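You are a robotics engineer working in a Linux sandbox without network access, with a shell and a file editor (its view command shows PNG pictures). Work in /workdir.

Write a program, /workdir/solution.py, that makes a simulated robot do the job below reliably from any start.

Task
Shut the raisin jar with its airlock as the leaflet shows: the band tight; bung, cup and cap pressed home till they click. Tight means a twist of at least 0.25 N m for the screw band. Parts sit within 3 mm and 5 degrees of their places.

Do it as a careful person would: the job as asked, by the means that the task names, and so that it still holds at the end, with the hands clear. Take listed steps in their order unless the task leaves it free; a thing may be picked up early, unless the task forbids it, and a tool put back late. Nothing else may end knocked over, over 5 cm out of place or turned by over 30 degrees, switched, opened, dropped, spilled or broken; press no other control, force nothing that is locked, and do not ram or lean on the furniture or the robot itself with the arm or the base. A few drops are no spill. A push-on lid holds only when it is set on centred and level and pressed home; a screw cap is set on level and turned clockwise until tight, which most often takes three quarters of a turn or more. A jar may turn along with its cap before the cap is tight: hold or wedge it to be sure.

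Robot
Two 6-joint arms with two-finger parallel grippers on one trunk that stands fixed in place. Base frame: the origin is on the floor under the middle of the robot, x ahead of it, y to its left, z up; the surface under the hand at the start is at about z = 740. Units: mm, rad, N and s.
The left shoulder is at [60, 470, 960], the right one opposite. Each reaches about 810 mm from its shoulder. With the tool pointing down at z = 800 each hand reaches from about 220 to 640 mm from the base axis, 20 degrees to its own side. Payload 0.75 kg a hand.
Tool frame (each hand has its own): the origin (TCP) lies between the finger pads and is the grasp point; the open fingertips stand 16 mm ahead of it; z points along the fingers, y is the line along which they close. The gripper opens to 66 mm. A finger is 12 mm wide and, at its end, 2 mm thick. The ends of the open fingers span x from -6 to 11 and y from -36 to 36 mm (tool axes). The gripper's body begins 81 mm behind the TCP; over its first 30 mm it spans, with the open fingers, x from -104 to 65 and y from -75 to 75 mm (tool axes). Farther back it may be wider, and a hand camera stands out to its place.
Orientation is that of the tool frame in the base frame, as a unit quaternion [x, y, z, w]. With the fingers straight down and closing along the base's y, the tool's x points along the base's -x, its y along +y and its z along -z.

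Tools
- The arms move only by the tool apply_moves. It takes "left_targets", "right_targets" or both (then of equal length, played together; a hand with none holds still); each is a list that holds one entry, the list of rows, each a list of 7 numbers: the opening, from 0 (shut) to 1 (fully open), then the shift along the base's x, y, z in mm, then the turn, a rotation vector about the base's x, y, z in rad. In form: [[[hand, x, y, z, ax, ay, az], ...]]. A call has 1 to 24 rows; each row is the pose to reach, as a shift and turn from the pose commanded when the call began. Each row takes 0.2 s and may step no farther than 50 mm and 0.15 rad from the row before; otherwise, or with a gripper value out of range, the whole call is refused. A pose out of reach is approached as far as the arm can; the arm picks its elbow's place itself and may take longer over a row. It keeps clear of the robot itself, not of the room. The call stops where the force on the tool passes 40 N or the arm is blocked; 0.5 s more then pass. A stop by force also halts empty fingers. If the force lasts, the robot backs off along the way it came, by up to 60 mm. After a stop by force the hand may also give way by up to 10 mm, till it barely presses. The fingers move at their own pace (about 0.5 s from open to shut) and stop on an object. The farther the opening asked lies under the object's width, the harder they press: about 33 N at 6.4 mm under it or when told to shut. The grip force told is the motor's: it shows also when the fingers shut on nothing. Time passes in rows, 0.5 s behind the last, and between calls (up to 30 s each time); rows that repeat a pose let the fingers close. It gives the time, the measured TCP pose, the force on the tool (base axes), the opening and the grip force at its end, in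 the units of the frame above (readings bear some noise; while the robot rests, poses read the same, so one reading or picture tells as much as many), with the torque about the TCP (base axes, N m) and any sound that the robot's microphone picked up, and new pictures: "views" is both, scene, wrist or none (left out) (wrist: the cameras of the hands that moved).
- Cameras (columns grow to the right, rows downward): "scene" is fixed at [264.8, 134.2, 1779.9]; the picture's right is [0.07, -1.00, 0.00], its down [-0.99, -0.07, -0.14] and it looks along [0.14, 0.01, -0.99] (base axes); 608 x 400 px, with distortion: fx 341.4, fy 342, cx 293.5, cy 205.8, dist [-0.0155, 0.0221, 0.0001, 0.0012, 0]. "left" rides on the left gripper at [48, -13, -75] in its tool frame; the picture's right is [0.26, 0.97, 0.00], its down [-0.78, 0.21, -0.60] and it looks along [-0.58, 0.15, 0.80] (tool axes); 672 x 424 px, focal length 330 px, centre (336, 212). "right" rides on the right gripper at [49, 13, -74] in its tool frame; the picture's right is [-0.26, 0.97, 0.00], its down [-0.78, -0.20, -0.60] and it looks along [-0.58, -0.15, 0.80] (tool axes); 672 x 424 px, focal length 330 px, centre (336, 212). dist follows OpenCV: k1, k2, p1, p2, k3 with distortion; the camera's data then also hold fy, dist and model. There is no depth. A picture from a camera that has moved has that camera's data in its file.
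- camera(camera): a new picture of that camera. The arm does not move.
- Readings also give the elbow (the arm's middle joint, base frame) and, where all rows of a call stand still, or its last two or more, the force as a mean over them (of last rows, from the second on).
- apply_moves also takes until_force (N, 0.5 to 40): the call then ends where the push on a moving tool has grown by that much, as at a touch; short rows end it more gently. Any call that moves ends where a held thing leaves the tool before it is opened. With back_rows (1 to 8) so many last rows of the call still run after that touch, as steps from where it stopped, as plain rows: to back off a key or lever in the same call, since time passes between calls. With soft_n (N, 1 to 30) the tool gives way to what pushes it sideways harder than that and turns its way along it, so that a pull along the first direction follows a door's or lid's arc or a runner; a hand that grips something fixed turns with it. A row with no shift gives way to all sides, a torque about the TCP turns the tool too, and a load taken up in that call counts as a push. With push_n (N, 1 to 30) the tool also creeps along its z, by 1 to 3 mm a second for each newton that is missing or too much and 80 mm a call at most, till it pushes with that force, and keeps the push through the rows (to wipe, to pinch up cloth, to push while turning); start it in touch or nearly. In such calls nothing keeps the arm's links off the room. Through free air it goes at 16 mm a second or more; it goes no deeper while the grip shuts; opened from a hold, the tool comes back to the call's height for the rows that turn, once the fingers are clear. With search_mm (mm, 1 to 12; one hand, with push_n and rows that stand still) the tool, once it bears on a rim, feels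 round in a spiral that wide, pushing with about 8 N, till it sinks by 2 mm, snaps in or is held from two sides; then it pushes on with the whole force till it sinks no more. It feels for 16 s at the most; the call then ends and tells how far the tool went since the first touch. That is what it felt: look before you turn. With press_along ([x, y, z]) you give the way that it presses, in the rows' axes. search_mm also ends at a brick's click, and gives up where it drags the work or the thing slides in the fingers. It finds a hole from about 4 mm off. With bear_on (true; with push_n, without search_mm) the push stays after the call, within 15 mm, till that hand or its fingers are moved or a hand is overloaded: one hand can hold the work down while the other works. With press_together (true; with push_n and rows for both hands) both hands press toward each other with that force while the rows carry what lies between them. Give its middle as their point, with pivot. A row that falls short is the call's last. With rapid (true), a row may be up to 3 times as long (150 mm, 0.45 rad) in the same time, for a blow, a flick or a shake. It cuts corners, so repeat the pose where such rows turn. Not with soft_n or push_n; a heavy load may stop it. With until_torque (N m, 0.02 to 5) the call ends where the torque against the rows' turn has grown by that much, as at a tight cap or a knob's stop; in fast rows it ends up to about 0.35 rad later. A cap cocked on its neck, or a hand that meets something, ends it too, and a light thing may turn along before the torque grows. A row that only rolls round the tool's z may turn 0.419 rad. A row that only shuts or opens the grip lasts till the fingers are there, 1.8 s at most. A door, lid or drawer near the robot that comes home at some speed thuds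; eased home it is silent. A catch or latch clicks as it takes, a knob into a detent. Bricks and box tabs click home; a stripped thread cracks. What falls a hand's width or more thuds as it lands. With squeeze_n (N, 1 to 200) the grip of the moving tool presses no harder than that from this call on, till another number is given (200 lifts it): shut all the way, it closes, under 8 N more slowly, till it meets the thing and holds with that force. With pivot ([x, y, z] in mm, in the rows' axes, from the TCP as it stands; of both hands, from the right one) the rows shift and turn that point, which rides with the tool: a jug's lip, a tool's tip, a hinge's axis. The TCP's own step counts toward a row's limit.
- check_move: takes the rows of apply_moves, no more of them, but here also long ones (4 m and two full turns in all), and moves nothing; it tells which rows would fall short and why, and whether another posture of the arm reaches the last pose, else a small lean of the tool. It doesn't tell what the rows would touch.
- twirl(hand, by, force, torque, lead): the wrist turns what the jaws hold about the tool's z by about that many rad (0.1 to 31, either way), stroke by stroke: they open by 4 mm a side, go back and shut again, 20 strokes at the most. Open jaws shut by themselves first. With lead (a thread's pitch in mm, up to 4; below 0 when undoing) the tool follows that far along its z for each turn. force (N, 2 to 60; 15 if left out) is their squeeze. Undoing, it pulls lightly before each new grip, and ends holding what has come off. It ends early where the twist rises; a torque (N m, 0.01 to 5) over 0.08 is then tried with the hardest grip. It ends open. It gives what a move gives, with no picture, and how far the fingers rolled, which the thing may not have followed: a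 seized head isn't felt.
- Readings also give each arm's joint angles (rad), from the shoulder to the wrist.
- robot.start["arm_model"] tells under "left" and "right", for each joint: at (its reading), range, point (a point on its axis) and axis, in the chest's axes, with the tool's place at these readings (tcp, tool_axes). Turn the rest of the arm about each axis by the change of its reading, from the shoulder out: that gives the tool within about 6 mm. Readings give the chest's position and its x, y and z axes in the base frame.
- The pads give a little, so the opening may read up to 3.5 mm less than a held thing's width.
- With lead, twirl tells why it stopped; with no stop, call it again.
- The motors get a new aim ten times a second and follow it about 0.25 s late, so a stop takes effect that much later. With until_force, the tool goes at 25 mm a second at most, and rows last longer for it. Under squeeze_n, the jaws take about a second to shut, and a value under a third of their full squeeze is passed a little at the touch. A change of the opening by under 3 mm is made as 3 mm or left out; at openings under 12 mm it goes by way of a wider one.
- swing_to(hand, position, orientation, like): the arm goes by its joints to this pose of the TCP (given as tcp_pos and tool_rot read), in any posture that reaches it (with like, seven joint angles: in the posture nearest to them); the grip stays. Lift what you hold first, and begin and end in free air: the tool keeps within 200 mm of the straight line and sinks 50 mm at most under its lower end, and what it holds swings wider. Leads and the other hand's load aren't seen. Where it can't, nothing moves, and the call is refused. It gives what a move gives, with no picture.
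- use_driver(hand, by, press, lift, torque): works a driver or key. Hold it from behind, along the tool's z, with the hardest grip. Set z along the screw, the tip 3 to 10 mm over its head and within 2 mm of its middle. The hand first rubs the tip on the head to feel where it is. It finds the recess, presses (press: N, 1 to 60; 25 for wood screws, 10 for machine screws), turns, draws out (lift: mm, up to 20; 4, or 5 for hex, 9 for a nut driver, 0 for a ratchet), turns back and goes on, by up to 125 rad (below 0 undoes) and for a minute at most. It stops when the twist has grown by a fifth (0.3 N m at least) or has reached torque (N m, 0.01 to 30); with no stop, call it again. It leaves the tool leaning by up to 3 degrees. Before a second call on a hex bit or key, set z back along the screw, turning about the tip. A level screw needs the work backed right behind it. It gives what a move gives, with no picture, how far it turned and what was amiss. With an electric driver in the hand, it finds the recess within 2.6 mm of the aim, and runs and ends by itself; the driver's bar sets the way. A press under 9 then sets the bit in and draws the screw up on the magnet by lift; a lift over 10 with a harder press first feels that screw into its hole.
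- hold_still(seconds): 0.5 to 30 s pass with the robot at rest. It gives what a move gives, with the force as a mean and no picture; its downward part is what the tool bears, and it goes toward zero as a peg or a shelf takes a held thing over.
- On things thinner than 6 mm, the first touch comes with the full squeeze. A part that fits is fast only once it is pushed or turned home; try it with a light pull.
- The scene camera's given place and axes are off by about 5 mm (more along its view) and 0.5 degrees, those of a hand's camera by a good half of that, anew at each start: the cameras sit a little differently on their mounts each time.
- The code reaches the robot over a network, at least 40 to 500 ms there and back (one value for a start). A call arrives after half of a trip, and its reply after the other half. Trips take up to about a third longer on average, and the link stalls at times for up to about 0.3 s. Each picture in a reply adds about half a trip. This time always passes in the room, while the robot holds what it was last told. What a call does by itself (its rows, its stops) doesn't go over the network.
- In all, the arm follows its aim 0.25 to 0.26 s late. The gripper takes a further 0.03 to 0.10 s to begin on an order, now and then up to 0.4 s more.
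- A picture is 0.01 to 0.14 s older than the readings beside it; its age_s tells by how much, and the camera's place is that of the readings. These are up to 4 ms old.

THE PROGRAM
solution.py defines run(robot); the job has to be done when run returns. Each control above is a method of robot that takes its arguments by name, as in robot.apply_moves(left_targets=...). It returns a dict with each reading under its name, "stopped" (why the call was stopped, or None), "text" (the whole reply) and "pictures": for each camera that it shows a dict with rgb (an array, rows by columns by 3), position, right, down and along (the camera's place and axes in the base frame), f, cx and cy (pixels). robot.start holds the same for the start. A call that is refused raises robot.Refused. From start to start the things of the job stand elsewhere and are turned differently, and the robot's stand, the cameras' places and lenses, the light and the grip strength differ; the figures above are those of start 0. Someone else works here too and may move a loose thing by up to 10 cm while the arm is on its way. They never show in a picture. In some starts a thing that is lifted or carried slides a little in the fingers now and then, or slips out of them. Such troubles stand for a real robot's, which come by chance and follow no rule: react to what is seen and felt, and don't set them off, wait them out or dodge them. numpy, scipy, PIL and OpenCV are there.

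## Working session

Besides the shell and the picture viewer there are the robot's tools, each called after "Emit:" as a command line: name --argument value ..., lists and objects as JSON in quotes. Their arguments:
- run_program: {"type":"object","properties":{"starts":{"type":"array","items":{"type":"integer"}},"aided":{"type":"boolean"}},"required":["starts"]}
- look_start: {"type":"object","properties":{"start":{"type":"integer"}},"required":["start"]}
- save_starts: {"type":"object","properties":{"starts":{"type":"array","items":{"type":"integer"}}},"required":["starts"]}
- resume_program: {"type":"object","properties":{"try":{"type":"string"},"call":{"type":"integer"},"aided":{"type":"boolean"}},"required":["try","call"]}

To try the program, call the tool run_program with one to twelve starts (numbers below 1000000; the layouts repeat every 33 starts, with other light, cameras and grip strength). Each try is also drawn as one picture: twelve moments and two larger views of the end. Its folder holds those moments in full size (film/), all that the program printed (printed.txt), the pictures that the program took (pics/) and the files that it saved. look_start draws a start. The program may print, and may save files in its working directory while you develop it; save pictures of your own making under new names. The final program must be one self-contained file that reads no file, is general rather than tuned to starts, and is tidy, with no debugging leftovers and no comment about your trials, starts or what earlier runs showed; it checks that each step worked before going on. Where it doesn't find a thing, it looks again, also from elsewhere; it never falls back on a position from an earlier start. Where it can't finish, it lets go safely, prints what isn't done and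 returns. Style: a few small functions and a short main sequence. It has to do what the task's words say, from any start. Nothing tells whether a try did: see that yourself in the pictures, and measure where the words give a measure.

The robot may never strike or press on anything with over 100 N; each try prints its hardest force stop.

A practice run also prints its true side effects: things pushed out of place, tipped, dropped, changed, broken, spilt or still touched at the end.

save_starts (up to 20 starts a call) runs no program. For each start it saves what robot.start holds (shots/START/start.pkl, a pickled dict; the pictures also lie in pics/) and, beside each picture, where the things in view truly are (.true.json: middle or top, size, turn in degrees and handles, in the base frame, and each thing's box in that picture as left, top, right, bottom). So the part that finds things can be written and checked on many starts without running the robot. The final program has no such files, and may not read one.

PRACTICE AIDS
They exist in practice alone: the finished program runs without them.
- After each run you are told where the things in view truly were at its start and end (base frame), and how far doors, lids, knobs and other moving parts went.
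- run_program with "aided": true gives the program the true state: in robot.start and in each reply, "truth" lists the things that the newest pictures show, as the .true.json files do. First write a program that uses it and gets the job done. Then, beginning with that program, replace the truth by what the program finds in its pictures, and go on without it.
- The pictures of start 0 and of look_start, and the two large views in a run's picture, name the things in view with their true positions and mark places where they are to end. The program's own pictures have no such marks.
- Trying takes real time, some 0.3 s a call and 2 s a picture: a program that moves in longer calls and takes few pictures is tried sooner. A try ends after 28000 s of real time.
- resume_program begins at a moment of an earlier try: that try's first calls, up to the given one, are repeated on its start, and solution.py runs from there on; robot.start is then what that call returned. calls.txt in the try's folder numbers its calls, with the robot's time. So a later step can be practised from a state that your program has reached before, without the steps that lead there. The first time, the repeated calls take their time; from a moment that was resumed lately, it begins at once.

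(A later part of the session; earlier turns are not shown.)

```bash
cd /workdir; cat src/d_find.py src/e_fit.py src/f_hand.py src/g_plan.py
```

```text
def circle(r, z=0., n=16):
    a = np.linspace(0, 2 * np.pi, n, endpoint=False)
    return np.c_[r * np.cos(a), r * np.sin(a), np.full(n, z)]


def likeness(tints, colour):
    spread = np.r_[.25, .04 + .17 * np.abs(colour[1:]) + .05 * np.hypot(*colour[1:])]
    return np.exp(-.5 * (((tints - colour) / spread) ** 2).sum(2))


def bare(tints):
    """How much each pixel looks like the bare table, lit or in shade."""
    return likeness(np.dstack([tints[..., 0] / 2, tints[..., 1:]]), np.zeros(3))


def spot(view, part, places):
    """Which of these places on the table looks most like the part: (score, its middle's place, its stem's heading)."""
    tints, cup = view.tints(), part is PARTS['cup']
    like, table = likeness(tints, np.array(part.colour)) * view.open, np.where(view.open, bare(tints), .5)
    places = places[view.at(view.open, view.project(places + UP * part.height / 2)) > 0]
    seen = lambda image, offsets: view.at(image, view.project(places[:, None] + offsets)).mean(1)
    inside = np.vstack([circle(r, z) for r, z in part.patches])
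    if len(places) == 0:
        return 0., None, 0.
    places = places[np.argsort(-seen(like, inside))[:3000]]
    best = 0., None, 0.
    for heading in np.radians(np.arange(0, 360, 12)) if cup else [0.]:
        rings = [circle(part.radius + gap) for gap in (3.5, 8)]
        if cup:
            inside, rings = CUP_INSIDE @ rz(heading).T, [(CUP_AROUND * grow) @ rz(heading).T for grow in (1, 1.2)]
        behind = UP * part.height * (unit((places - view.eye) * [1, 1, 0]) @ unit(rings[0]).T > .1)[..., None]
        score = seen(like, inside) * (1 - seen(like, rings[0] + behind)) ** 2 * (.1 + seen(table, rings[1] + behind))
        if score.max() > best[0]:
            best = score.max(), places[score.argmax()], heading
    return best


CUP_INSIDE = np.array([(x, y, 16) for x in (-19, -8, 8, 19) for y in (-11, 0, 11)] + [(x, 0, 16) for x in (29, 35, 41, 47)])
CUP_AROUND = np.array([(x, s * y, 0) for x, y in ((-28, 5), (-28, 13), (-19, 20), (-4, 20), (9, 20), (22, 20), (35, 13), (46, 10), (57, 3)) for s in (-1, 1)])


def hidden(P, eye, tubes, pose, grow=-.15):
    """Which points the tubes hide from the eye."""
    z0, dz = (eye - pose.pos) @ pose.axis, (P - eye) @ pose.axis + 1e-9
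    a, d = eye - pose.pos - z0 * pose.axis, P - eye - dz[:, None] * pose.axis
    nearest, out = -(d @ a) / ((d * d).sum(1) + 1e-9), np.zeros(len(P), bool)
    radius = lambda t: np.linalg.norm(a + d * t[:, None], axis=1)
    for inner, outer, low, high in tubes:
        t0, t1 = np.sort([(low - grow - z0) / dz, (high + grow - z0) / dz], 0)
        t0, t1 = np.maximum(t0, 0), np.minimum(t1, 1)
        out |= (t0 < t1) & (radius(np.clip(nearest, t0, t1)) < outer + grow) & (np.maximum(radius(t0), radius(t1)) > inner - grow)
    return out


def outline(view, shape, pose, gap=1.6):
    """The points of a round thing's edges that the camera sees, and the edges' directions there."""
    height = (view.eye - pose.pos) @ pose.axis
    near = view.eye - pose.pos - height * pose.axis
    distance, near = np.linalg.norm(near), unit(near)
    across, P, T = np.cross(pose.axis, near), [], []

    def add(r, z, a, upright=False):
        r, z, a = (v[:, None] for v in np.broadcast_arrays(r, z, a))
        P.append(pose.pos + z * pose.axis + r * (np.cos(a) * near + np.sin(a) * across))
        T.append(pose.axis + 0 * a if upright else np.cos(a) * across - np.sin(a) * near)

    for r, z, span in shape.rings + [(r, z, np.pi) for ri, ro, lo, hi in shape.tubes for r, z in ((ro, hi), (ro, lo), (ri, hi))]:
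        add(r, z, np.linspace(-span, span, int(2 * span * r / gap), endpoint=False))
    for r, lo, hi in [tube[1:] for tube in shape.tubes] + [(*dome[0], dome[1][1]) for dome in shape.domes]:
        for side in (1, -1) if distance > 1.2 * r else ():
            add(r, np.arange(lo + gap, hi - gap / 2, 1.5 * gap), side * np.arccos(r / distance), True)
    for dome in map(np.array, shape.domes):
        a = np.linspace(-np.pi, np.pi, int(240 / gap))
        i = ((dome[:, :1] - distance * np.cos(a)) / (height - dome[:, 1:])).argmax(0)
        add(*dome[i[i > 0]].T, a[i > 0])
    P, T = np.vstack(P), np.vstack(T)
    keep = ~hidden(P, view.eye, shape.tubes, pose) & (view.at(view.open, view.project(P)) > 0)
    for tubes, other in view.solids:
        keep &= ~hidden(P, view.eye, tubes, other, 1.)
    return P[keep], T[keep]


def normals(view, P, T):
    u = view.project(P)
    return u, unit(view.project(P + .05 * T) - u) @ [[0, 1], [-1, 0]]


def lattice(steps, spread):
    """The points of a lattice with these steps (rows) that lie within twice the spread (rows), and how far out each lies."""
    n = (2 * np.linalg.norm(spread @ np.linalg.inv(steps), axis=0)).astype(int)
    points = np.stack(np.meshgrid(*(np.arange(-k, k + 1) for k in n)), -1).reshape(-1, 3) @ steps
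    out = ((points @ np.linalg.inv(spread)) ** 2).sum(1) / 4
    return points[out <= 1], out[out <= 1]


def search(view, P, T, guess, shifts, tilts):
    """The few poses near the guess that lay its edge points best on the picture's edges."""
    n, middle = normals(view, P, T)[1], P.mean(0)
    maps, (rows, columns) = view.edge_maps.ravel(), view.open.shape
    way = np.rint(np.arctan2(n[:, 1], n[:, 0]) * 12 / np.pi).astype(np.int32) % 12
    step = 2 * np.linalg.norm(middle - view.eye) / view.f
    shifts, far = lattice(np.diag([step, step, 4 * step]) @ between(UP, unit(view.eye - middle)).T, shifts)
    tilts, steep = lattice(np.diag([.035, .035, 9]) @ between(UP, guess.axis).T, tilts)
    moved, scores = np.float32(shifts @ view.axes.T).T[..., None], []
    for tilt, cost in zip(tilts, steep):
        x, y, z = np.float32((middle + (P - middle) @ turn(tilt).T - view.eye) @ view.axes.T).T[:, None] + moved
        u, v = (np.clip(w * view.f / z + float(mid + .5), 0, size - 1).astype(np.int32) for w, mid, size in zip((x, y), view.mid, (columns, rows)))
        scores.append(maps[(way * rows + v) * columns + u].mean(1) - .015 * (far + cost))
    scores, poses = np.array(scores), []
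    while len(poses) < 6 and scores.max() > 0:
        i, j = np.unravel_index(scores.argmax(), scores.shape)
        poses.append(Pose(middle + shifts[j] + turn(tilts[i]) @ (guess.pos - middle), turn(tilts[i]) @ guess.axis))
        scores[np.ix_(np.linalg.norm(tilts - tilts[i], axis=1) < .055, np.linalg.norm(shifts - shifts[j], axis=1) < 3.5)] = 0
    return poses


def nearest_edge(view, u, n, reach):
    """How far along each normal the nearest clear edge lies, and how clear it is."""
    along = np.arange(-2 * reach - 1, 2 * reach + 1.1, .5)
    at = np.float32(u[:, None] + n[:, None] * along[:, None])
    colours = cv2.remap(view.log, at[..., 0], at[..., 1], cv2.INTER_LINEAR, borderMode=cv2.BORDER_REPLICATE)
    e, along = np.linalg.norm(colours[:, 2:] - colours[:, :-2], axis=2), along[2:-2]
    a, b, c = e[:, :-2], e[:, 1:-1], e[:, 2:]
    i = (((b >= a) & (b >= c)) * b / (b + .05) * np.exp(-.5 * (along / reach) ** 2)).argmax(1)
    a, b, c = (v[np.arange(len(u)), i] for v in (a, b, c))
    return along[i] + .25 * np.clip((a - c) / (a - 2 * b + c - 1e-9), -1, 1), b * b / (b * b + .03 ** 2)


def refine(view, edges, pose, guess, lever, prior):
    """Draw the edges onto the picture's. The pose's quality is the share that fits, less what it strays from the guess."""
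    for window in (3, 2.5, 2, 2, 1.5, 1.5, 1.2, 1.2):
        P, T = edges(pose)
        if len(P) < 15:
            return guess._replace(quality=0.)
        (u, n), middle = normals(view, P, T), pose.pos + lever * pose.axis
        d, clear = nearest_edge(view, u, n, window)
        moves = [*np.eye(3), *(np.cross(e, P - middle) for e in np.eye(3))]
        J = np.array([((view.project(P + 1e-3 * m) - u) * n).sum(1) * 1e3 for m in moves]).T
        back, x = np.r_[guess.pos + lever * guess.axis - middle, np.cross(pose.axis, guess.axis)], np.zeros(6)
        for _ in range(4):
            w = clear * view.at(view.open, u) / (1 + ((d - J @ x) * 2.5 / window) ** 2) ** 2
            x = np.linalg.solve(J.T @ (J * w[:, None]) + prior, J.T @ (w * d) + prior @ back)
        axis = turn(x[3:]) @ pose.axis
        pose = Pose(middle + x[:3] - lever * axis, axis, (w.sum() - .15 * back @ prior @ back) / max(len(P), 55))
    return pose


def align(view, edges, guess, off, lean, frame=np.eye(3)):
    """Fit a thing's edges(pose) to the picture. The guess is good to `off` mm along and `lean` rad about the frame's axes."""
    P, T = edges(guess)
    if len(P) < 15:
        return guess._replace(quality=0.)
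    shifts, tilts = (frame * off).T, (frame * lean).T
    prior = 7 * np.linalg.inv(block_diag(shifts.T @ shifts, tilts.T @ tilts))
    starts = search(view, P[::len(P) // 130 + 1], T[::len(P) // 130 + 1], guess, shifts, tilts)
    lever = (P.mean(0) - guess.pos) @ guess.axis
    return max((refine(view, edges, pose, guess, lever, prior) for pose in starts + [guess]), key=lambda pose: pose.quality)


def fit(view, shape, guess, off, lean, frame=np.eye(3)):
    return align(view, lambda pose: outline(view, shape, pose), guess, off, lean, frame)


FINGER = np.array([[7.5, 0, 16], [-2.2, 0, 16], [7.5, 2.6, 16], [-28.9, 7.3, -60], [23.3, 34.2, -60], [23.3, 7.3, -60], [-28.9, 34.2, -60]])


class Hand(Arm):
    """An arm with its camera. `up` is where the true vertical lies in its readings."""

    def __init__(self, robot, side):
        super().__init__(robot, side)
        view = View(robot.start['pictures'][side])
        self.mount = self.rot.T @ (view.eye - self.pos), view.axes @ self.rot
        self.askew, self.plumb, self.floor, self.held = np.zeros(3), UP, TABLE, None
        s = np.sign(SHOULDER[side][1])
        self.rest = np.array([300., 560 * s, 1040]), tool_rot(.3 * s, .3)

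    def up_at(self, p):
        return rz(bearing(self.side, p)) @ self.plumb

    @property
    def up(self):
        return self.up_at(self.pos)

    def learn(self, pose, trust=.8):
        """Take note of the vertical and the table's height from a thing that stands on it."""
        self.plumb = unit(trust * rz(-bearing(self.side, self.pos)) @ pose.axis + (1 - trust) * self.plumb)
        self.floor += trust * (pose.pos[2] - self.floor)

    def expect(self, place, height=0.):
        """How a thing that stands at this place on the table will show in the readings."""
        up = self.up_at(place)
        return Pose(np.r_[place[:2], self.floor] + height * (UP - up), up)

    def fingers(self):
        return [((FINGER + [0, self.width / 2, 0]) * [1, s, 1]) @ self.rot.T + self.pos for s in (1, -1)]

    def look(self, fingers=False):
        view = View(self.robot.camera(camera=self.side)['pictures'][self.side])
        self.rot = view.axes.T @ self.mount[1]
        self.pos = view.eye - self.rot @ self.mount[0]
        view.eye = view.eye + self.rot @ self.askew
        for finger in [] if fingers else self.fingers():
            view.cover(finger)
        return view

    def calibrate(self):
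        """See from the fingers' edges how far the camera sits off its given place."""
        view = self.look(fingers=True)
        lines = [(f[a], f[b], t) for f in self.fingers() for a, b, ts in (
            (0, 1, np.linspace(.2, .8, 10)), (1, 3, np.linspace(.03, .675, 30)), (2, 4, np.linspace(.025, .3, 20))) for t in ts]
        P, T = np.array([a + (b - a) * t for a, b, t in lines]), unit([b - a for a, b, t in lines])
        found = align(view, lambda pose: (P + pose.pos - self.pos, T), Pose(self.pos), 6, 1e-5)
        if found.quality > .4:
            self.askew = self.askew + self.rot.T @ (self.pos - found.pos)
        return found.quality > .4

    def local(self, pose):
        return pose._replace(pos=self.rot.T @ (pose.pos - self.pos), axis=self.rot.T @ pose.axis)

    def world(self, pose):
        return pose._replace(pos=self.pos + self.rot @ pose.pos, axis=self.rot @ pose.axis)


def box(x0, x1, y0, y1, z0, z1):
    axes = [np.linspace(a, b, int((b - a) / 16) + 2) for a, b in ((x0, x1), (y0, y1), (z0, z1))]
    P = np.stack(np.meshgrid(*axes), -1).reshape(-1, 3)
    return P[((P == P.min(0)) | (P == P.max(0))).any(1)]


BODY = np.vstack([box(-35, 35, -75, 75, -125, -76), box(-104, -35, -35, 35, -125, -80),
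                  box(35, 70, -36, 36, -125, -68), box(-40, 40, -40, 40, -240, -125)])
FINGER_HULL = np.array([(x, y, z) for z, back, front, out in (
    (16, -2, 8, 2.6), (8, -5, 9, 6), (0, -8, 11, 9.3), (-10, -11, 13, 13.5), (-21, -15, 16, 18),
    (-41, -23, 34, 30), (-58, -25, 34, 36), (-76, -25, 34, 42)) for x in (back, (back + front) / 2, front) for y in (0, out)])


def reachable(side, p, R):
    q = ik(side, p, R)
    return q[2] > .36 and q[1] < 1.5 and abs(q[3]) < 1.45 and .2 < abs(q[4]) < 1.75 and abs(q[5]) < 2.9


def clearance(side, p, R, width, posts):
    """The least gap between the arm and the upright posts (x, y, radius, top), the table, or a leaflet leaning behind."""
    q = ik(side, p, R)
    elbow, wrist = SHOULDER[side] + UPPER * (rz(q[0]) @ ry(q[1]))[:, 2], p - HAND * R[:, 2]
    finger, body = FINGER_HULL + [0, width / 2, 0], BODY @ R.T + p
    P = np.vstack([finger @ R.T + p, (finger * [1, -1, 1]) @ R.T + p, body, np.linspace(wrist, elbow, 12)])
    aside = np.hypot(P[:, :1] - posts[:, 0], P[:, 1:2] - posts[:, 1]) - posts[:, 2]
    gaps = np.maximum(aside, P[:, 2:] - posts[:, 3]).min(1)
    gaps[-12:] -= 45
    behind = max(580, p[0] + 25) + .72 * (body[:, 2] - TABLE) - body[:, 0]
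    return min(gaps.min(), body[:, 2].min() - TABLE, behind.min() + 10)


def pose_cost(side, p, R, width, posts, above=30):
    """How awkward this tool pose is; infinite where it or the way down to it is out of reach or blocked."""
    if not (reachable(side, p, R) and reachable(side, p + UP * above, R)):
        return np.inf
    gap, q = clearance(side, p, R, width, posts), ik(side, p, R)
    return max(0, 16 - gap) ** 2 * .05 + .3 * abs(q[5]) + .5 * abs(q[3]) + 3 * max(0, .6 - q[2]) if gap > 3 else np.inf


def raised(side, p, R, z):
    """The pose over p at height z or more, leaning outward as far as the arm's reach asks."""
    p = np.r_[p[:2], max(z, p[2])]
    across = rz(bearing(side, p))[:, 1]
    for lean in np.arange(0, 1.3, .05):
        leaning = turn(-lean * across) @ R
        if ik(side, p, leaning)[2] > .4:
            break
    return p, leaning


def sweep(side, a, b):
    """Poses from a to b with the joints turning evenly."""
    qa, qb = ik(side, *a), ik(side, *b)
    n = int(np.max(abs(qb - qa) / [.06, .06, .1, .13, .13, .13])) + 1
    return [fk(side, q) for q in np.linspace(qa, qb, n + 1)]


def travel(hand, p, R, posts):
    """Go to a pose by the lowest way that passes well over everything."""
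    for z in np.arange(TABLE + 70, 1100, 25):
        path = sweep(hand.side, raised(hand.side, *hand.aim, z), raised(hand.side, p, R, z))
        if all(clearance(hand.side, *pose, JAWS, posts) > 55 for pose in path):
            break
    hand.follow(path + [(p + UP * 15, R)])
```

```bash
cd /workdir; cat src/h_bench.py src/i_grasp.py
```

```text
def lying(name, place, heading, up=UP):
    """The pose of a part that rests at this place on the table."""
    stem = unit(np.cross(rz(heading)[:, 1], up))
    return Pose(place + 52 * stem + 16 * up, -stem) if name == 'cup' else Pose(place, up)


def centre(name, pose):
    return np.r_[(pose.pos + 52 * pose.axis * (name == 'cup'))[:2], TABLE]


def top_of(mounted):
    """The height of the jar with these parts on it."""
    return max([118] + [PARTS[n].seat + PARTS[n].tubes[-1][3] for n in mounted])


def distance(side, places):
    return np.linalg.norm((places - SHOULDER[side])[..., :2], axis=-1)


def from_line(places, a, b):
    """How far places lie from the stretch between a and b."""
    t = np.clip(((places - a) * (b - a)).sum(-1) / (((b - a) ** 2).sum(-1) + 1e-9), 0, 1)
    return np.linalg.norm(places - a - t[..., None] * (b - a), axis=-1)


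class Bench:
    """What is known of the table: where things lie, what is on the jar, and where the top is bare."""
    PLACES = table_grid((170, 780), (-420, 440), 3)
    CELLS = table_grid((130, 820), (-470, 490), 8)

    def __init__(self, robot):
        self.robot, self.hands = robot, [Hand(robot, side) for side in SHOULDER]
        self.things, self.mounted, self.misses = {}, [], {name: [] for name in PARTS}
        for hand in self.hands:
            hand.swing(*hand.rest)
            hand.calibrate()

    @property
    def screwer(self):
        return min(self.hands, key=lambda hand: distance(hand.side, self.things['jar'].pos))

    def park(self):
        for hand in self.hands:
            if np.linalg.norm(hand.pos - hand.rest[0]) > 40:
                travel(hand, *hand.rest, self.posts())
                hand.swing(*hand.rest)

    def survey(self):
        """With the arms out of the way, find everything that is still on the table."""
        self.park()
        view = View(self.robot.camera(camera='scene')['pictures']['scene'])
        taken = view.at(bare(view.tints()) * view.open, view.project(self.CELLS)) < .2
        for name in self.loose():
            self.notice(view, name)
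            pose, top = self.things[name], top_of(self.mounted) if name == 'jar' else PARTS[name].height
            shade = view.eye + (centre(name, pose) + UP * top - view.eye) * (view.eye[2] - TABLE) / (view.eye[2] - TABLE - top)
            taken &= from_line(self.CELLS, centre(name, pose), shade) > PARTS[name].radius + 14
        self.clutter = self.CELLS[taken]

    def loose(self):
        return [name for name in PARTS if name not in self.mounted]

    def supposing(self, jar, mounted):
        other = copy(self)
        other.things, other.mounted = {**self.things, 'jar': Pose(jar)}, mounted
        return other

    def notice(self, view, name, least=0.):
        """Look for a thing in a picture, but not where a close look has missed it twice."""
        places, known, part = self.PLACES, self.things.get(name), PARTS[name]
        if len(self.misses[name]) > 1:
            places = places[cKDTree(self.misses[name]).query(places, 2)[0][:, 1] > 18]
        for lid in ('seal', 'disc', 'band') if name == 'jar' else ():
            if lid in self.mounted:
                part = PARTS[name]._replace(colour=PARTS[lid].colour, patches=[(r, z + PARTS[lid].seat) for r, z in PARTS[lid].patches])
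        score, place, heading = spot(view, part, places)
        if score > least or not known:
            pose = lying(name, place, heading)
            if known and name == 'cup' and np.linalg.norm(place - centre(name, known)) < 25 and known.quality > 1:
                pose = lying(name, place, np.arctan2(-known.axis[1], -known.axis[0]))
                score = 2
            self.things[name] = pose._replace(quality=score)

    def posts(self, but=None):
        """What stands in the way, as upright posts (x, y, radius, top)."""
        rows, top = [], top_of(self.mounted)
        for name in set(self.loose()) & set(self.things) - {but}:
            pose = self.things[name]
            if name == 'jar':
                tiers = [(0, 41, 98), (0, 31, min(top, 133)), (0, 20, top)]
            else:
                tiers = [(10, 9, 24), (38, 17, 32), (64, 17, 32)] if name == 'cup' else [(0, PARTS[name].radius, PARTS[name].tubes[-1][3])]
            rows += [[*(pose.pos + z * pose.axis)[:2], r, TABLE + h] for z, r, h in tiers]
        if but:
            near = np.linalg.norm(self.clutter - centre(but, self.things[but]), axis=1) < min(PARTS[but].radius + 45, 70)
            rows += [[x, y, 3, TABLE + 18] for x, y, _ in self.clutter[near]]
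        return np.array(rows + [[0, 0, 1, 0]])

    def room(self, places, ignore=()):
        """How far each place lies from the nearest thing on the table, but for those named."""
        gaps = [np.linalg.norm(places - centre(n, self.things[n]), axis=1) - PARTS[n].radius for n in self.loose() if n not in ignore]
        return np.min(gaps + [cKDTree(self.clutter).query(places)[0]], 0)


Grip = namedtuple('Grip', 'height width opening release squeeze point', defaults=(0, 0, 0, 0, (2, 0, 14)))
GRIPS = {'jar': Grip(111, 53.3, 66, 66, 200), 'weight': Grip(16, 14.6, 40, 24, 20), 'seal': Grip(4.5, 7.6, 24, 15, 15, (2, -23, 14)),
         'disc': Grip(15, 24.9, 46, 40, 20), 'band': Grip(10, 60.2, 66, 66, 200, (0, 0, 14)), 'bung': Grip(16, 22.5, 46, 40, 10),
         'cup': Grip(48, 30, 54, 46, 15, (2, 0, 9)), 'bell': Grip(24, 18.5, 40, 26, 15), 'cap': Grip(6, 37, 60, 54, 15)}
BY_MOUTH, BY_STEM = GRIPS['cup']._replace(height=66), Grip(13, 11, 30, 26, 15, (2.6, 0, 11))
Grasp = namedtuple('Grasp', 'hand grip rot held')
SPINS = np.radians(np.arange(0, 360, 15))


def shape_of(bench, name):
    return jar_shape(bench.mounted) if name == 'jar' else Shape(PARTS[name].tubes)


def grip_point(hand, grip):
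    return grip.point * np.array([1, 1 if hand.side == 'left' else -1, 1])


def grip_at(hand, grip, pose, R):
    """Where the TCP has to be to grip a part so. Beside a lying part the lower fingertip stays off the table."""
    p = pose.pos + grip.height * pose.axis - R @ grip_point(hand, grip)
    if abs(pose.axis[2]) < .5:
        tips = np.array([(x, y * (grip.opening / 2 + 2.6), 16) for x in (-2.2, 7.5) for y in (-1, 1)]) @ R.T + p
        p = p + hand.up * max(0, -14 - ((tips - pose.pos) @ hand.up).min())
    return p


def squared(hand, grip, pose):
    """The pose, in the tool's frame, that a part takes when the fingers shut on it."""
    middle, axis = pose.pos + grip.height * pose.axis, unit(pose.axis * [1, 0, 1])
    middle[1] = grip_point(hand, grip)[1]
    return Pose(middle - grip.height * axis, axis)


def hover_at(hand, grip, pose, R):
    """Where the TCP has to be for the camera to have a good view of a part."""
    return pose.pos + (grip.height - 5) * pose.axis - R @ (grip_point(hand, grip) + [-8, 0, 52])


def tool_turns(name, pose):
    """The grips and turns of the tool that could take a part: (how awkward, grip, turn)."""
    tilts = np.radians([0, 8, 16, 24, 32, 39, 45, 50, 55, -8, -16, -24])
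    if name != 'cup':
        return [(6 * abs(tilt) * (1 + (tilt < 0)), GRIPS[name], tool_rot(spin, tilt)) for tilt in tilts for spin in SPINS]
    heading, turns = np.arctan2(-pose.axis[1], -pose.axis[0]), []
    for R in (tool_rot(heading + flip + skew, tilt) for tilt in tilts for flip in (0, np.pi) for skew in (0, -.26, .26)):
        lean, skew = R[:, 2] @ pose.axis, R[:, 1] @ pose.axis
        for roll in np.arange(-6, 7) * .15:
            awkward, rolled = 4 * abs(lean) + 4 * abs(roll) + 10 * abs(skew), turn(roll * pose.axis) @ R
            if abs(roll) < .5:
                turns += [(awkward + 30 * roll ** 2 + extra, grip, rolled) for extra, grip in ((0, GRIPS['cup']), (4, BY_MOUTH))]
            if lean > -.15:
                turns.append((awkward + 6, BY_STEM, rolled))
    return turns


def grasps(bench, name):
    """The ways to take a part off the table, the easiest first."""
    pose, posts, queue = bench.things[name], bench.posts(name), []
    for awkward, grip, R in tool_turns(name, pose):
        for hand in bench.hands:
            if distance(hand.side, pose.pos + grip.height * pose.axis - (HAND + 10) * R[:, 2]) < 630:
                heappush(queue, (awkward + .008 * distance(hand.side, bench.things['jar'].pos), len(queue), Grasp(hand, grip, R, None)))
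    while queue:
        cost, i, (hand, grip, R, held) = heappop(queue)
        if held:
            yield Grasp(hand, grip, R, held)
            continue
        p = grip_at(hand, grip, pose, R)
        cost += pose_cost(hand.side, p, R, grip.opening, posts)
        if cost < np.inf and (cost := cost + pose_cost(hand.side, hover_at(hand, grip, pose, R), R, grip.opening, posts, 15) / 2) < np.inf:
            heappush(queue, (cost, i, Grasp(hand, grip, R, squared(hand, grip, Pose(R.T @ (pose.pos - p), R.T @ pose.axis)))))


def kinds(grasps):
    """The first grasp of each kind: by one hand, with one grip and one lean."""
    seen = set()
    for grasp in grasps:
        kind = grasp.hand.side, grasp.grip, *grasp.held.axis.round(1)
        if kind not in seen:
            seen.add(kind)
            yield grasp


def best_spin(hand, held, R, target, width, posts):
    """The tool's best turn about the vertical for bringing the held part to the target, or None."""
    turns = [rz(spin) @ R for spin in SPINS]
    costs = [pose_cost(hand.side, target - R @ held.pos, R, width, posts) for R in turns]
    return turns[np.argmin(costs)] if min(costs) < np.inf else None


def sight(bench, hand, name):
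    """The part's pose as the hand's camera sees it near its known place."""
    view, known, shape = hand.look(), bench.things[name], shape_of(bench, name)
    guesses, lean = [hand.expect(centre(name, known), PARTS[name].height)], .055 if PARTS[name].radius > 19 else .03
    if name == 'cup':
        heading, lean = np.arctan2(known.axis[1], known.axis[0]), (.03, .03, .06)
        guesses = [lying(name, guesses[0].pos, heading + flip + off, hand.up) for flip in (0, np.pi) for off in (-.2, 0, .2)]
    pose = max((fit(view, shape, guess, (15, 15, 7), lean) for guess in guesses), key=lambda pose: pose.quality * len(outline(view, shape, pose)[0]))
    if pose.quality < .22:
        bench.misses[name].append(centre(name, known))
        raise Setback(f'the {name} is not where it seemed to be')
    if name != 'cup' and PARTS[name].radius > 19:
        hand.learn(pose)
    return pose


def check(hand, name, shape, pose, off):
    """See a thing again that was seen a moment ago."""
    pose = fit(hand.look(), shape, pose, off, .02)
    if pose.quality < .16:
        raise Setback(f'the {name} is no longer there')
    return pose


def reach_for(bench, hand, name, grip, pose, R, back):
    """Bring the open fingers round the part from so far back, and give its pose as last seen."""
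    shape = shape_of(bench, name)
    for _ in range(3):
        hand.settle(grip_at(hand, grip, pose, R) + back, R, 1.2, 2)
        pose = check(hand, name, shape, pose, 4)
        error = grip_at(hand, grip, pose, hand.rot) - hand.pos
        if np.linalg.norm(np.cross(error, unit(back))) < 1.8:
            break
    goal = hand.pos + error
    if hand.shift(error, step=4, until_force=12)['stopped'] and (hand.pos - goal) @ unit(back) > 2.5:
        raise Setback(f'the fingers met something by the {name}')
    return check(hand, name, shape, pose, 1.5)


def holds(hand, grip):
    return abs(hand.width - grip.width) < 4


def shut_on(hand, name, grip):
    hand.jaws(0, squeeze_n=grip.squeeze)
    if not holds(hand, grip):
        hand.jaws(grip.opening)
        raise Setback(f'the fingers missed the {name}')


def pick(bench, name, grasp):
    """Take hold of a part that is on the table."""
    hand, grip, known = grasp.hand, grasp.grip, bench.things[name]
    hand.jaws(grip.opening)
    R = between(UP, hand.up_at(known.pos)) @ grasp.rot
    over = hover_at(hand, grip, known, R)
    travel(hand, over, R, bench.posts())
    hand.settle(over, R, 3, 1)
    pose = sight(bench, hand, name)
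    if name == 'cup':
        if pose.axis @ known.axis < .9:
            bench.things[name] = lying(name, centre(name, known), np.arctan2(-pose.axis[1], -pose.axis[0]))._replace(quality=2)
            raise Setback('the cup lies another way')
        R = between(known.axis, pose.axis) @ grasp.rot
    back = -26 * R[:, 2] if name == 'cup' else hand.up * (24 if name == 'band' else 13)
    pose = hand.local(reach_for(bench, hand, name, grip, pose, R, back))
    shut_on(hand, name, grip)
    hand.held, hand.grasp = (name, squared(hand, grip, pose)), grasp


def lower(hand, depth):
    """Go straight down by so much, or till the hand meets something."""
    return hand.shift(-hand.up * depth, step=3, until_force=5)


def let_go(hand):
    hand.jaws(hand.grasp.grip.release)
    hand.held = None
    hand.shift(hand.up * 60, step=12)


def carry(bench, hand, R, target):
    """Lift the held part and bring it to the target, turned so."""
    name, held = hand.held
    hand.shift(hand.up * 45, step=15)
    travel(hand, target - R @ held.pos, R, bench.posts(name))
    hand.settle(target - R @ held.pos, R, 3, 1)
    if not holds(hand, hand.grasp.grip):
        hand.held = None
        raise Setback(f'the {name} slipped out of the fingers')


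def handy_places(bench, name, site):
    """Free places for a part, clear of the jar's way to its site and in easy reach from there, the handiest first."""
    places, side = table_grid((200, 640), (-400, 400), 20), min(SHOULDER, key=lambda side: distance(side, site))
    radius, way = PARTS[name].radius, np.linalg.norm(places - centre(name, bench.things[name]), axis=1)
    room, lane = bench.room(places, [name]) - radius, from_line(places, bench.things['jar'].pos, site) - radius
    cost = way + 4 * np.maximum(distance(side, places) - 550, 0) + 10 * np.maximum(35 - room, 0) + 5 * np.maximum(115 - lane, 0)
    good = (room > 15) & (lane > 75) & (way > 50) & (distance(side, places) > 280)
    return places[good][np.argsort(cost[good])]


def landing(bench, name, grasp, places):
    """The first of the places where a part held so can be put down: (the tool's turn, the part's position) or None."""
    level, posts = between(grasp.rot[:, 1], unit(grasp.rot[:, 1] * [1, 1, 0])) @ grasp.rot, bench.posts(name)
    middle = grasp.held.pos + 52 * (name == 'cup') * grasp.held.axis
    for place in places[distance(grasp.hand.side, places) < 580 + 200 * np.hypot(*level[:2, 2])][:40]:
        place = place + 16 * (name == 'cup') * UP
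        R = best_spin(grasp.hand, Pose(middle), level, place, grasp.grip.release, posts)
        if R is not None:
            return R, place + R @ (grasp.held.pos - middle)


def put_down(bench, hand, R, target):
    name, held = hand.held
    carry(bench, hand, R, target + UP * 25)
    lower(hand, 50)
    bench.things[name] = Pose(target, R @ held.axis, 2)
    let_go(hand)


def set_aside(bench, name, site):
    """Move a part to a handy place, or else first what keeps the hand from it."""
    places = handy_places(bench, name, site)
    for grasp in kinds(grasps(bench, name)):
        if way := landing(bench, name, grasp, places):
            pick(bench, name, grasp)
            return put_down(bench, grasp.hand, *way)
    for other in set(bench.loose()) - {name, 'jar', 'block'}:
        without = bench.supposing(bench.things['jar'].pos, bench.mounted)
        del without.things[other]
        if not any(grasps(bench, name)) and any(grasps(without, name)) and any(grasps(bench, other)):
            return set_aside(bench, other, site)
    raise Setback(f'the {name} cannot be reached')
```

```bash
cd /workdir; cat src/j_steps.py; cat harness.py
```

```text
def blocked(bench, site):
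    """The parts that could not be taken in their turn if the jar stood at this site."""
    return {name for i, name in enumerate(ENTER) if name not in bench.mounted and not any(grasps(bench.supposing(site, list(ENTER)[:i]), name))}


def jar_site(bench):
    """Where the jar should stand, for a hand to work on it from straight above and get at every part: (place, grasp, parts in the way)."""
    jar, parts = bench.things['jar'].pos, set(bench.loose()) - {'jar'}
    places = np.vstack([jar, table_grid((260, 620), (-320, 320), 20)])
    cost, in_way, near = .012 * np.linalg.norm(places - jar, axis=1) + 3., {}, np.min([distance(s, places) for s in SHOULDER], 0)
    cost += 100 * ((bench.room(places, PARTS) < 55) | (near > 530)) + .015 * abs(near - 480)
    for name in parts:
        at, radius = centre(name, bench.things[name]), PARTS[name].radius
        in_way[name] = (from_line(at, jar, places) < radius + 52) | (np.linalg.norm(places - at, axis=1) < radius + 66)
        lean = np.min([np.maximum(distance(s, places) - 540, distance(s, at) - 585) for s in SHOULDER], 0)
        cost += in_way[name] * (100 if name == 'block' else 2.5) + (name != 'block') * np.clip(lean / 100, 0, 2) ** 2 / 2
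        in_way[name][0] = False
    cost[0] = 0 if near[0] < 555 else 100
    posts, holds, fixed, best = bench.posts('jar'), list(kinds(grasps(bench, 'jar'))), {n for n in parts - {'block'} if not any(grasps(bench, n))}, (100,)
    for i in np.argsort(cost)[:40]:
        if cost[i] >= best[0]:
            break
        grasp = next((g for g in holds if pose_cost(g.hand.side, places[i] - g.rot @ g.held.pos, g.rot, JAWS, posts) < np.inf), None)
        lane = {name for name in parts if in_way[name][i]}
        if (grasp or i == 0) and not lane & fixed:
            stuck = blocked(bench, places[i]) - lane
            best = min(best, (cost[i] + 2.5 * len(stuck) + 15 * len(stuck & fixed), i, grasp, sorted(lane | stuck - fixed)))
    if len(best) == 1:
        raise Setback('the jar cannot be brought into reach')
    return places[best[1]], best[2] if best[1] else None, best[3]


def bring_jar(bench):
    """Move the jar and the parts round it, as far as need be."""
    site, grasp, in_way = jar_site(bench)
    if in_way:
        return set_aside(bench, in_way[0], site)
    if not grasp:
        return True
    hand, way = grasp.hand, site - bench.things['jar'].pos
    pick(bench, 'jar', grasp)
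    hand.shift(hand.up * 30, step=6)
    hand.shift(between(UP, hand.up) @ way, step=10)
    lower(hand, 50)
    let_go(hand)


def see_held(hand, view, slack):
    """The held part's pose. It can slide and turn between the fingers, by about `slack` mm."""
    name, held = hand.held
    pose = fit(view, Shape(PARTS[name].tubes), hand.world(held), (slack, .7, slack), (.025, .02 + .01 * slack, .025), hand.rot)
    if pose.quality < .8 * held.quality and slack < 4:
        return see_held(hand, view, 4)
    hand.held, view.solids = (name, hand.local(pose)), [(PARTS[name].tubes, pose)]
    return pose


def beside(bench, hand, R):
    """Hold the part beside the jar's mouth, in line with its axis, and see where the jar stands."""
    name, top = hand.held[0], top_of(bench.mounted)
    jar = hand.expect(bench.things['jar'].pos, top)
    for clear, slack, off, lean in ((28, 4, (15, 15, 6), .04), (14, 1, 4, .025), (14, 1, 4, .025)):
        held = hand.held[1]
        R = between(R @ held.axis, jar.axis) @ R
        aside = R[:, 1] * ((-52 if hand.side == 'left' else 52) + held.pos[1]) * (name != 'cup')
        target = jar.pos + (top + clear) * jar.axis + aside
        if slack > 1:
            carry(bench, hand, R, target)
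        else:
            hand.settle(target - R @ held.pos, R, 2, 1)
        view = hand.look()
        pose, jar = see_held(hand, view, slack), fit(view, jar_shape(bench.mounted), jar, off, lean)
        if jar.quality < .22:
            raise Setback('the jar is not where it was')
        hand.learn(jar)
        if np.linalg.norm(np.cross(pose.axis, jar.axis)) < .022:
            break
    return jar, R


def see_both(bench, hand, jar):
    """The held part and the jar under it, from one picture."""
    view = hand.look()
    return see_held(hand, view, 1), fit(view, jar_shape(bench.mounted), jar, (3, 3, 2), .012)


ENTER = dict(weight=92, seal=112, disc=115, band=112, bung=127, cup=132, bell=189, cap=200)
PLAY = dict(weight=8, seal=10, disc=10, band=9, bung=5, cup=6, bell=8, cap=4)


def insert(bench, hand, R):
    """Bring the held part over the jar, line it up by sight and lower it into its seat."""
    name, above = hand.held[0], top_of(bench.mounted) + 8
    jar, R = beside(bench, hand, R)
    for attempt in range(12):
        aside = rz(2.4 * attempt)[:, 0] * .55 * max(0, attempt - 1) ** .5
        for _ in range(4):
            R = between(R @ hand.held[1].axis, jar.axis) @ R
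            hand.settle(jar.pos + above * jar.axis + aside - R @ hand.held[1].pos, R, .7, 3)
            pose, jar = see_both(bench, hand, jar)
            error = jar.pos + ENTER[name] * jar.axis + aside - pose.pos
            if np.linalg.norm(np.cross(error, jar.axis)) < 1:
                break
        hand.shift(error - jar.axis * (name != 'bell') * 3, step=3, until_force=5)
        pose, jar = see_both(bench, hand, jar)
        if (pose.pos - jar.pos) @ jar.axis - ENTER[name] < PLAY[name]:
            return jar
        hand.shift(hand.up * 25, step=10)
    raise Setback(f'the {name} does not go in')


def press(hand, forces):
    """Push straight down, harder each time, till something snaps in."""
    (p, R), start, clicked = hand.aim, hand.pos, False
    for force in forces:
        here = p + hand.up * ((hand.pos - start) @ hand.up)
        clicked = clicks(hand.follow([hand.pressing(here, R, -force * hand.up)], step=2.5))
        if clicked:
            break
    hand.follow([(p + hand.up * ((hand.pos - start) @ hand.up + 7), R)], step=5)
    return clicked


def clicks(reply):
    return any(sound in str(reply.get('heard')) for sound in ('snap', 'click'))


def way_to_jar(bench, name):
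    """A grasp by which a part can be taken and stood upright on the jar, and the tool's turn there; or None."""
    seat, posts = bench.things['jar'].pos + UP * (ENTER[name] + 15 * (name == 'weight')), bench.posts('jar')
    for grasp in kinds(grasps(bench, name)):
        if grasp.grip is not BY_STEM and (grasp.held.axis[0] > 0 if name == 'cup' else grasp.held.axis[2] < -.84):
            R = best_spin(grasp.hand, grasp.held, between(grasp.rot @ grasp.held.axis, UP) @ grasp.rot, seat, grasp.grip.release, posts)
            if R is not None:
                return grasp, R


def mount(bench, name):
    """Take a part from the table and put it in its place on the jar."""
    way = way_to_jar(bench, name)
    if not way:
        return set_aside(bench, name, bench.things['jar'].pos)
    hand = way[0].hand
    pick(bench, name, way[0])
    insert(bench, hand, way[1])
    if name == 'band':
        press(hand, (10,))
    let_go(hand)
    bench.mounted.append(name)
    return True


def look_down(bench, name, roll=0.):
    """See the jar's topmost part from straight above: the hand, the part's pose, and the tool's turn."""
    hand, part, top = bench.screwer, PARTS[name], top_of(bench.mounted)
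    jar = hand.expect(bench.things['jar'].pos, top)
    R = between(UP, jar.axis) @ tool_rot(bearing(hand.side, jar.pos)) @ rz(roll)
    over, R = raised(hand.side, jar.pos + (top + 46) * jar.axis, R, 0)
    if np.linalg.norm(hand.pos - over) > 60:
        travel(hand, over, R, bench.posts())
    hand.follow(sweep(hand.side, hand.aim, (over + UP * 15, R)))
    hand.settle(over, R, 3, 1)
    view = hand.look()
    if name == 'cup':
        jar = fit(view, jar_shape(bench.mounted), jar, (15, 15, 7), .04)
    pose = fit(view, Shape(part.tubes), Pose(jar.pos + part.seat * jar.axis, jar.axis), *((2, .02) if name == 'cup' else ((15, 15, 7), .06)))
    if pose.quality < .2:
        raise Setback(f'the {name} is not to be seen on the jar')
    return pose, R


def true_up(bench, name):
    """Centre the seal or the disc by shutting the fingers round it and the jar's neck, which is as wide, from two sides."""
    hand = bench.screwer
    hand.jaws(JAWS)
    for attempt in range(4):
        pose, R = look_down(bench, name)
        if attempt and np.linalg.norm(np.cross(pose.axis, hand.up)) < .045:
            return True
        reach_for(bench, hand, name, Grip(110 - PARTS[name].seat, point=(0, 0, 14)), pose, R, 26 * hand.up)
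        for roll in (0, 1.57):
            hand.follow([(hand.aim[0], R @ rz(roll))])
            hand.jaws(0, squeeze_n=12)
            hand.jaws(JAWS)
        hand.shift(hand.up * 45, step=12)
    raise Setback(f'the {name} does not lie level')


def stroke(hand):
    """Turn the gripped band clockwise, pressing the jar on the table: how far it went, and whether it is tight."""
    (p, R), start = hand.aim, hand.pos
    p1, R1 = hand.pressing(p, R, -21 * hand.up)
    hand.follow([(p1, R1)], step=3)
    for turned in np.arange(1, 10) * .6:
        reply = hand.follow([(p1 - hand.up * .6 * turned, R1 @ rz(turned))])
        sunk, twist = (start - hand.pos) @ hand.up, -hand.rot[:, 2] @ reply[hand.side + '_torque']
        if twist > .42 or sunk > 10:
            break
    hand.follow([(p + hand.up * (7 - sunk), R @ rz(turned - .03))], step=5)
    return turned, twist > .42 and sunk < 13


def screw(bench):
    """Turn the band till it is tight, and still is when gripped anew."""
    hand = bench.screwer
    hand.jaws(JAWS)
    for attempt in range(14):
        band, R = look_down(bench, 'band', -2.7 + .1 * (attempt % 3))
        hand.learn(Pose(band.pos - 109 * band.axis, band.axis))
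        reach_for(bench, hand, 'band', GRIPS['band']._replace(height=12), band, between(-R[:, 2], hand.up) @ R, 24 * hand.up)
        shut_on(hand, 'band', GRIPS['band'])
        turned, tight = stroke(hand)
        hand.jaws(JAWS)
        hand.shift(hand.up * 55, step=12)
        if tight and turned < 1:
            return True
    raise Setback('the band does not get tight')


def press_home(bench, name):
    """Press the topmost part down with the fingertips till it clicks."""
    hand, top = bench.screwer, PARTS[name].tubes[-1][3]
    hand.jaws(dict(bung=14, cup=16, cap=18)[name], squeeze_n=200)
    pose, R = look_down(bench, name)
    reach_for(bench, hand, name, Grip(top + 4, point=(2.6, 0, 16)), pose, R, 6 * hand.up)
    lower(hand, 14)
    clicked = press(hand, (8, 13, 18, 22, 26, 29, 32))
    hand.shift(hand.up * 40, step=12)
    if not clicked:
        raise Setback(f'the {name} does not click')
    return True


def recover(bench):
    """Draw back after a setback, and put down what is held."""
    for hand in bench.hands:
        if hand.held and hand.held[0] == 'jar':
            lower(hand, 50)
            let_go(hand)
        elif hand.held and holds(hand, hand.grasp.grip):
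            name, held = hand.held
            put_down(bench, hand, *landing(bench, name, hand.grasp._replace(held=held), handy_places(bench, name, bench.things['jar'].pos)))
        elif np.linalg.norm(hand.pos - hand.rest[0]) > 40:
            hand.held = None
            hand.jaws(min(JAWS, hand.width + 10))
            hand.shift(hand.up * 45, step=12)


STEPS = [(bring_jar,), (mount, 'weight'), (mount, 'seal'), (true_up, 'seal'), (mount, 'disc'), (true_up, 'disc'), (mount, 'band'), (screw,),
         (mount, 'bung'), (press_home, 'bung'), (mount, 'cup'), (press_home, 'cup'), (mount, 'bell'), (mount, 'cap'), (press_home, 'cap')]


def run(robot):
    bench = Bench(robot)
    for step, *names in STEPS:
        for _ in range(8 if step is bring_jar else 4):
            try:
                bench.survey()
                if step(bench, *names):
                    break
            except Setback as why:
                print(why)
                recover(bench)
        else:
            break
    bench.park()
"""dev only: records every call, replays a record, logs the solution's functions"""
import pickle, os, sys, time, traceback, numpy as np, cv2
from vis import NAME
np.set_printoptions(precision=1, suppress=True, linewidth=220)
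class Done(BaseException): pass
def pack(r):
    r = dict(r); r['pictures'] = {k: dict(p, rgb=cv2.imencode('.png', p['rgb'], [cv2.IMWRITE_PNG_COMPRESSION, 1])[1]) for k, p in (r.get('pictures') or {}).items()}; return r
def unpack(r):
    r = dict(r); r['pictures'] = {k: dict(p, rgb=cv2.imdecode(p['rgb'], 1)) for k, p in r['pictures'].items()}; return r
def load(path):
    out = []
    with open(path, 'rb') as f:
        while True:
            try: out.append(pickle.load(f))
            except Exception: return out
class Proxy:
    def __init__(s, robot, tape=None, upto=0, strict=True):
        s.robot, s.n, s.tape, s.upto, s.T, s.strict = robot, 0, tape, upto, {}, strict
        s.Refused = robot.Refused if robot else type('Refused', (Exception,), {})
        s.start = unpack(tape[0][2]) if tape else robot.start
        s.resumed = robot and not tape and 'left' not in (s.start.get('pictures') or {})
        if s.resumed:
            pics = {k: robot.camera(camera=k) for k in ('left', 'right', 'scene')}; s.start = robot.hold_still(seconds=.5)
            s.start['pictures'] = {k: r['pictures'][k] for k, r in pics.items()}; s.start['truth'] = [t for r in pics.values() for t in r.get('truth') or []]
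        s.fits = open('fits.pkl' if robot else '/workdir/tmp/fits.pkl', 'wb')
        s.rec = open('tape.pkl', 'wb') if robot else None; s.out = open('out.txt', 'w') if robot else open('/workdir/tmp/out.txt', 'w'); s.keep('start', {}, s.start)
    def keep(s, name, k, r):
        if s.rec: pickle.dump((name, k, pack(r)), s.rec); s.rec.flush()
        for t in r.get('truth') or []: s.T[t['name']] = t
    def say(s, *a): print(f'[{s.n}]', *a, file=s.out, flush=True)
    def tr(s, n):
        t = s.T.get(NAME[n]); return f"<{n} {t['centre'][0]:.0f},{t['centre'][1]:.0f} z{t['foot_top_z'][0]:.0f}-{t['foot_top_z'][1]:.0f} yaw{t['yaw']:.0f} tilt{t['tilt']}>" if t else ''
    def __getattr__(s, name):
        def call(**k):
            s.n += 1
            if s.tape and s.n <= s.upto:
                if s.n >= len(s.tape): raise Done
                n0, k0, r = s.tape[s.n]; r = unpack(r)
                if n0 != name or k0.keys() != k.keys(): s.say('DIVERGED', n0, name); raise Done
                for key in k:
                    if 'targets' in key and (np.shape(k0[key]) != np.shape(k[key]) or abs(np.array(k0[key]) - k[key]).max() > .3): s.say('differs')
            elif s.robot is None: raise Done
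            else: r = getattr(s.robot, name)(**k)
            s.keep(name, k, r); return r
        return call
def watch(G, P):
    say = P.say; G['VIEWS'] = []
    def wrap(owner, name, after=None, before=None):
        f = owner[name] if isinstance(owner, dict) else getattr(owner, name)
        def g(*a, **k):
            if before: before(*a, **k)
            r = f(*a, **k)
            if after: after(r, *a, **k)
            return r
        owner.__setitem__(name, g) if isinstance(owner, dict) else setattr(owner, name, g)
    def named(shape):
        for n, p in G['PARTS'].items():
            if p.tubes and list(shape.tubes) == list(p.tubes): return n
        return 'jar'
    def fitted(r, view, shape, guess, reach, *a, **k):
        n = named(shape); top = 118 * (n == 'jar'); at = lambda p: p.pos + top * p.axis
        say(f'  fit {n} r{np.max(reach)}', at(r), 'd', at(r) - at(guess), 'ax', np.degrees(r.axis[:2]) if r.axis[2] > .9 else r.axis.round(2).tolist(), f'q{r.quality:.2f}', P.tr(n))
        new = G.get('LAST') is not view; G['LAST'] = view; png = lambda im: cv2.imencode('.png', im, [cv2.IMWRITE_PNG_COMPRESSION, 1])[1]
        pickle.dump(dict(call=P.n, name=n, who=sys._getframe(2).f_code.co_name, shape=tuple(shape), guess=tuple(guess), args=(reach, *a), pose=tuple(r), solids=[(t, tuple(p)) for t, p in view.solids], truth=P.T.get(NAME[n]),
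                         view=new and dict(rgb=png(view.rgb), open=png(view.open), eye=view.eye, axes=view.axes, f=view.f, mid=view.mid)), P.fits); P.fits.flush()
    def played(r, arm, poses, **how):
        extra = {k: v for k, v in r.items() if not k.startswith(('left', 'right', 'chest')) and k not in ('time_s', 'text', 'stopped', 'truth', 'pictures', 'stops so far')}
        who = sys._getframe(2).f_code.co_name; who2 = sys._getframe(3).f_code.co_name
        if how or r['stopped'] or extra or who2 in ('press', 'screw', 'stroke'):
            say(f"  {who}/{who2} t{r['time_s']}", arm.pos, 'aim', arm.aim[0], 'F', arm.force, 'T', r[arm.side + '_torque'], f"w{arm.width} q5 {r[arm.side + '_joint angles'][-1]:.2f}", how or '', (r['stopped'] or '')[:90], extra or '')
    def settled(r, arm, p, R, *a, **k): say(f"  settle t{r['time_s']} err", arm.pos - p, f"{np.degrees(np.linalg.norm(G['rotvec'](arm.rot @ R.T))):.1f}deg")
    def surveyed(r, b, *a):
        say('survey', ' '.join(f"{n}:{p.quality:.2f}" + (f"({np.linalg.norm(G['centre'](n, p)[:2] - P.T[NAME[n]]['centre'][:2]):.0f})" if NAME[n] in P.T else '') for n, p in b.things.items() if n not in b.mounted), *[P.tr(n) for n in ['jar'] + b.mounted[-2:]])
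    wrap(G, 'fit', fitted); wrap(G['Arm'], 'play', played); wrap(G['Arm'], 'settle', settled); wrap(G['Bench'], 'survey', surveyed)
    wrap(G['Hand'], 'calibrate', lambda r, h: say('calibrate', h.side, r, h.askew))
    wrap(G, 'pick', None, lambda b, n, g: say('PICK', n, g.grip.height, g.hand.side, 'q', np.round(G['ik'](g.hand.side, G['grip_at'](g.hand, g.grip, b.things[n], g.rot), g.rot), 2).tolist(), f'tilt {np.degrees(np.arccos(-g.rot[2, 2])):.0f} yz {np.degrees(g.rot[2, 1]):.0f} skew {np.degrees(g.rot[:, 1] @ b.things[n].axis):.0f}'))
    wrap(G, 'jar_site', lambda r, b: say('site', b.things['jar'].pos, '->', r[0], r[1] and r[1].hand.side, r[2]))
    def both(r, b, h, j):
        pose, jar = r; n = h.held[0]; d = G['between'](jar.axis, G['UP']) @ (pose.pos + (G['PARTS'][n].tubes[-1][3] / 2) * pose.axis - jar.pos); t, tj = P.T.get(NAME[n]), P.T.get(NAME['jar'])
        e = np.array(t['centre']) - tj['centre'] + [0, 0, 59] if t and tj else d * np.nan
        say(f'  BOTH {n} rel', d, 'true', e, 'err', G['rz'](-G['bearing'](h.side, h.pos)) @ (d - e), f"tilt {np.degrees(np.linalg.norm(np.cross(pose.axis, jar.axis))):.1f}/{t and t['tilt']} q {pose.quality:.2f} {jar.quality:.2f} z {h.pos[2]:.1f}")
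    wrap(G, 'see_both', both)
    wrap(G, 'pick', lambda r, b, n, g: say('  held', g.hand.held[1].pos, np.degrees(g.hand.held[1].axis), g.hand.width))
    for f in ('insert', 'beside', 'screw', 'set_aside', 'press', 'let_go', 'stroke', 'true_up', 'press_home'):
        if f in G: wrap(G, f, lambda r, *a, f=f, **k: f in ('press', 'screw', 'stroke') and say(f, '->', r), lambda *a, f=f, **k: say(f.upper(), *[x for x in a if isinstance(x, str)]))
    def preload(r, b, robot):
        jar = np.array(P.T[NAME['jar']]['centre']); on = [n for n in ('weight', 'seal', 'disc', 'band', 'bung', 'cup', 'bell', 'cap') if NAME[n] not in P.T or P.T[NAME[n]]['centre'][2] > 825]
        b.mounted = on; b.things['jar'] = G['Pose'](np.r_[jar[:2], 740])
        last = max(i for i, s in enumerate(G['STEPS']) if s[1:] == (on[-1],)) + (on[-1] == 'band' and P.T[NAME['band']]['foot_top_z'][0] < 848) if on else 0
        G['STEPS'][:] = G['STEPS'][last + 1 - int(os.path.exists('/workdir/tmp/back') and open('/workdir/tmp/back').read()):]; say('PRELOAD', on)
    if P.resumed or 'left_joint angles' in P.start and P.start['time_s'] > 20: wrap(G['Bench'], '__init__', preload)
    def looked(r, b, n, *a): say(f'  DOWN {n} tilt {np.degrees(np.linalg.norm(np.cross(r[0].axis, b.screwer.up))):.1f} q{r[0].quality:.2f} z{r[0].pos[2] - b.screwer.floor:.1f}', P.tr(n), P.tr('jar'))
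    if 'look_down' in G: wrap(G, 'look_down', looked)
    wrap(G['Hand'], 'look', lambda r, h, *a, **k: sys._getframe(2).f_code.co_name == 'true_up' and say('  SHUT', P.tr(sys._getframe(2).f_locals['name']), P.tr('jar')))
    G['STEPS'][:] = [(G[s[0].__name__], *s[1:]) for s in G['STEPS']]
    init = G['Setback'].__init__
    G['Setback'].__init__ = lambda s, why: (say('SETBACK', why), Exception.__init__(s, why))[1]
def drive(G, main, robot, resume=None):
    P = Proxy(robot, load(f'/workdir/runs/{resume[0]}/tape.pkl'), resume[1]) if resume else Proxy(robot)
    watch(G, P)
    try: main(P)
    except Done: pass
    except Exception: P.say(traceback.format_exc()); print(traceback.format_exc()[-600:])
    P.say('END', *[P.tr(n) for n in NAME]); return P
```

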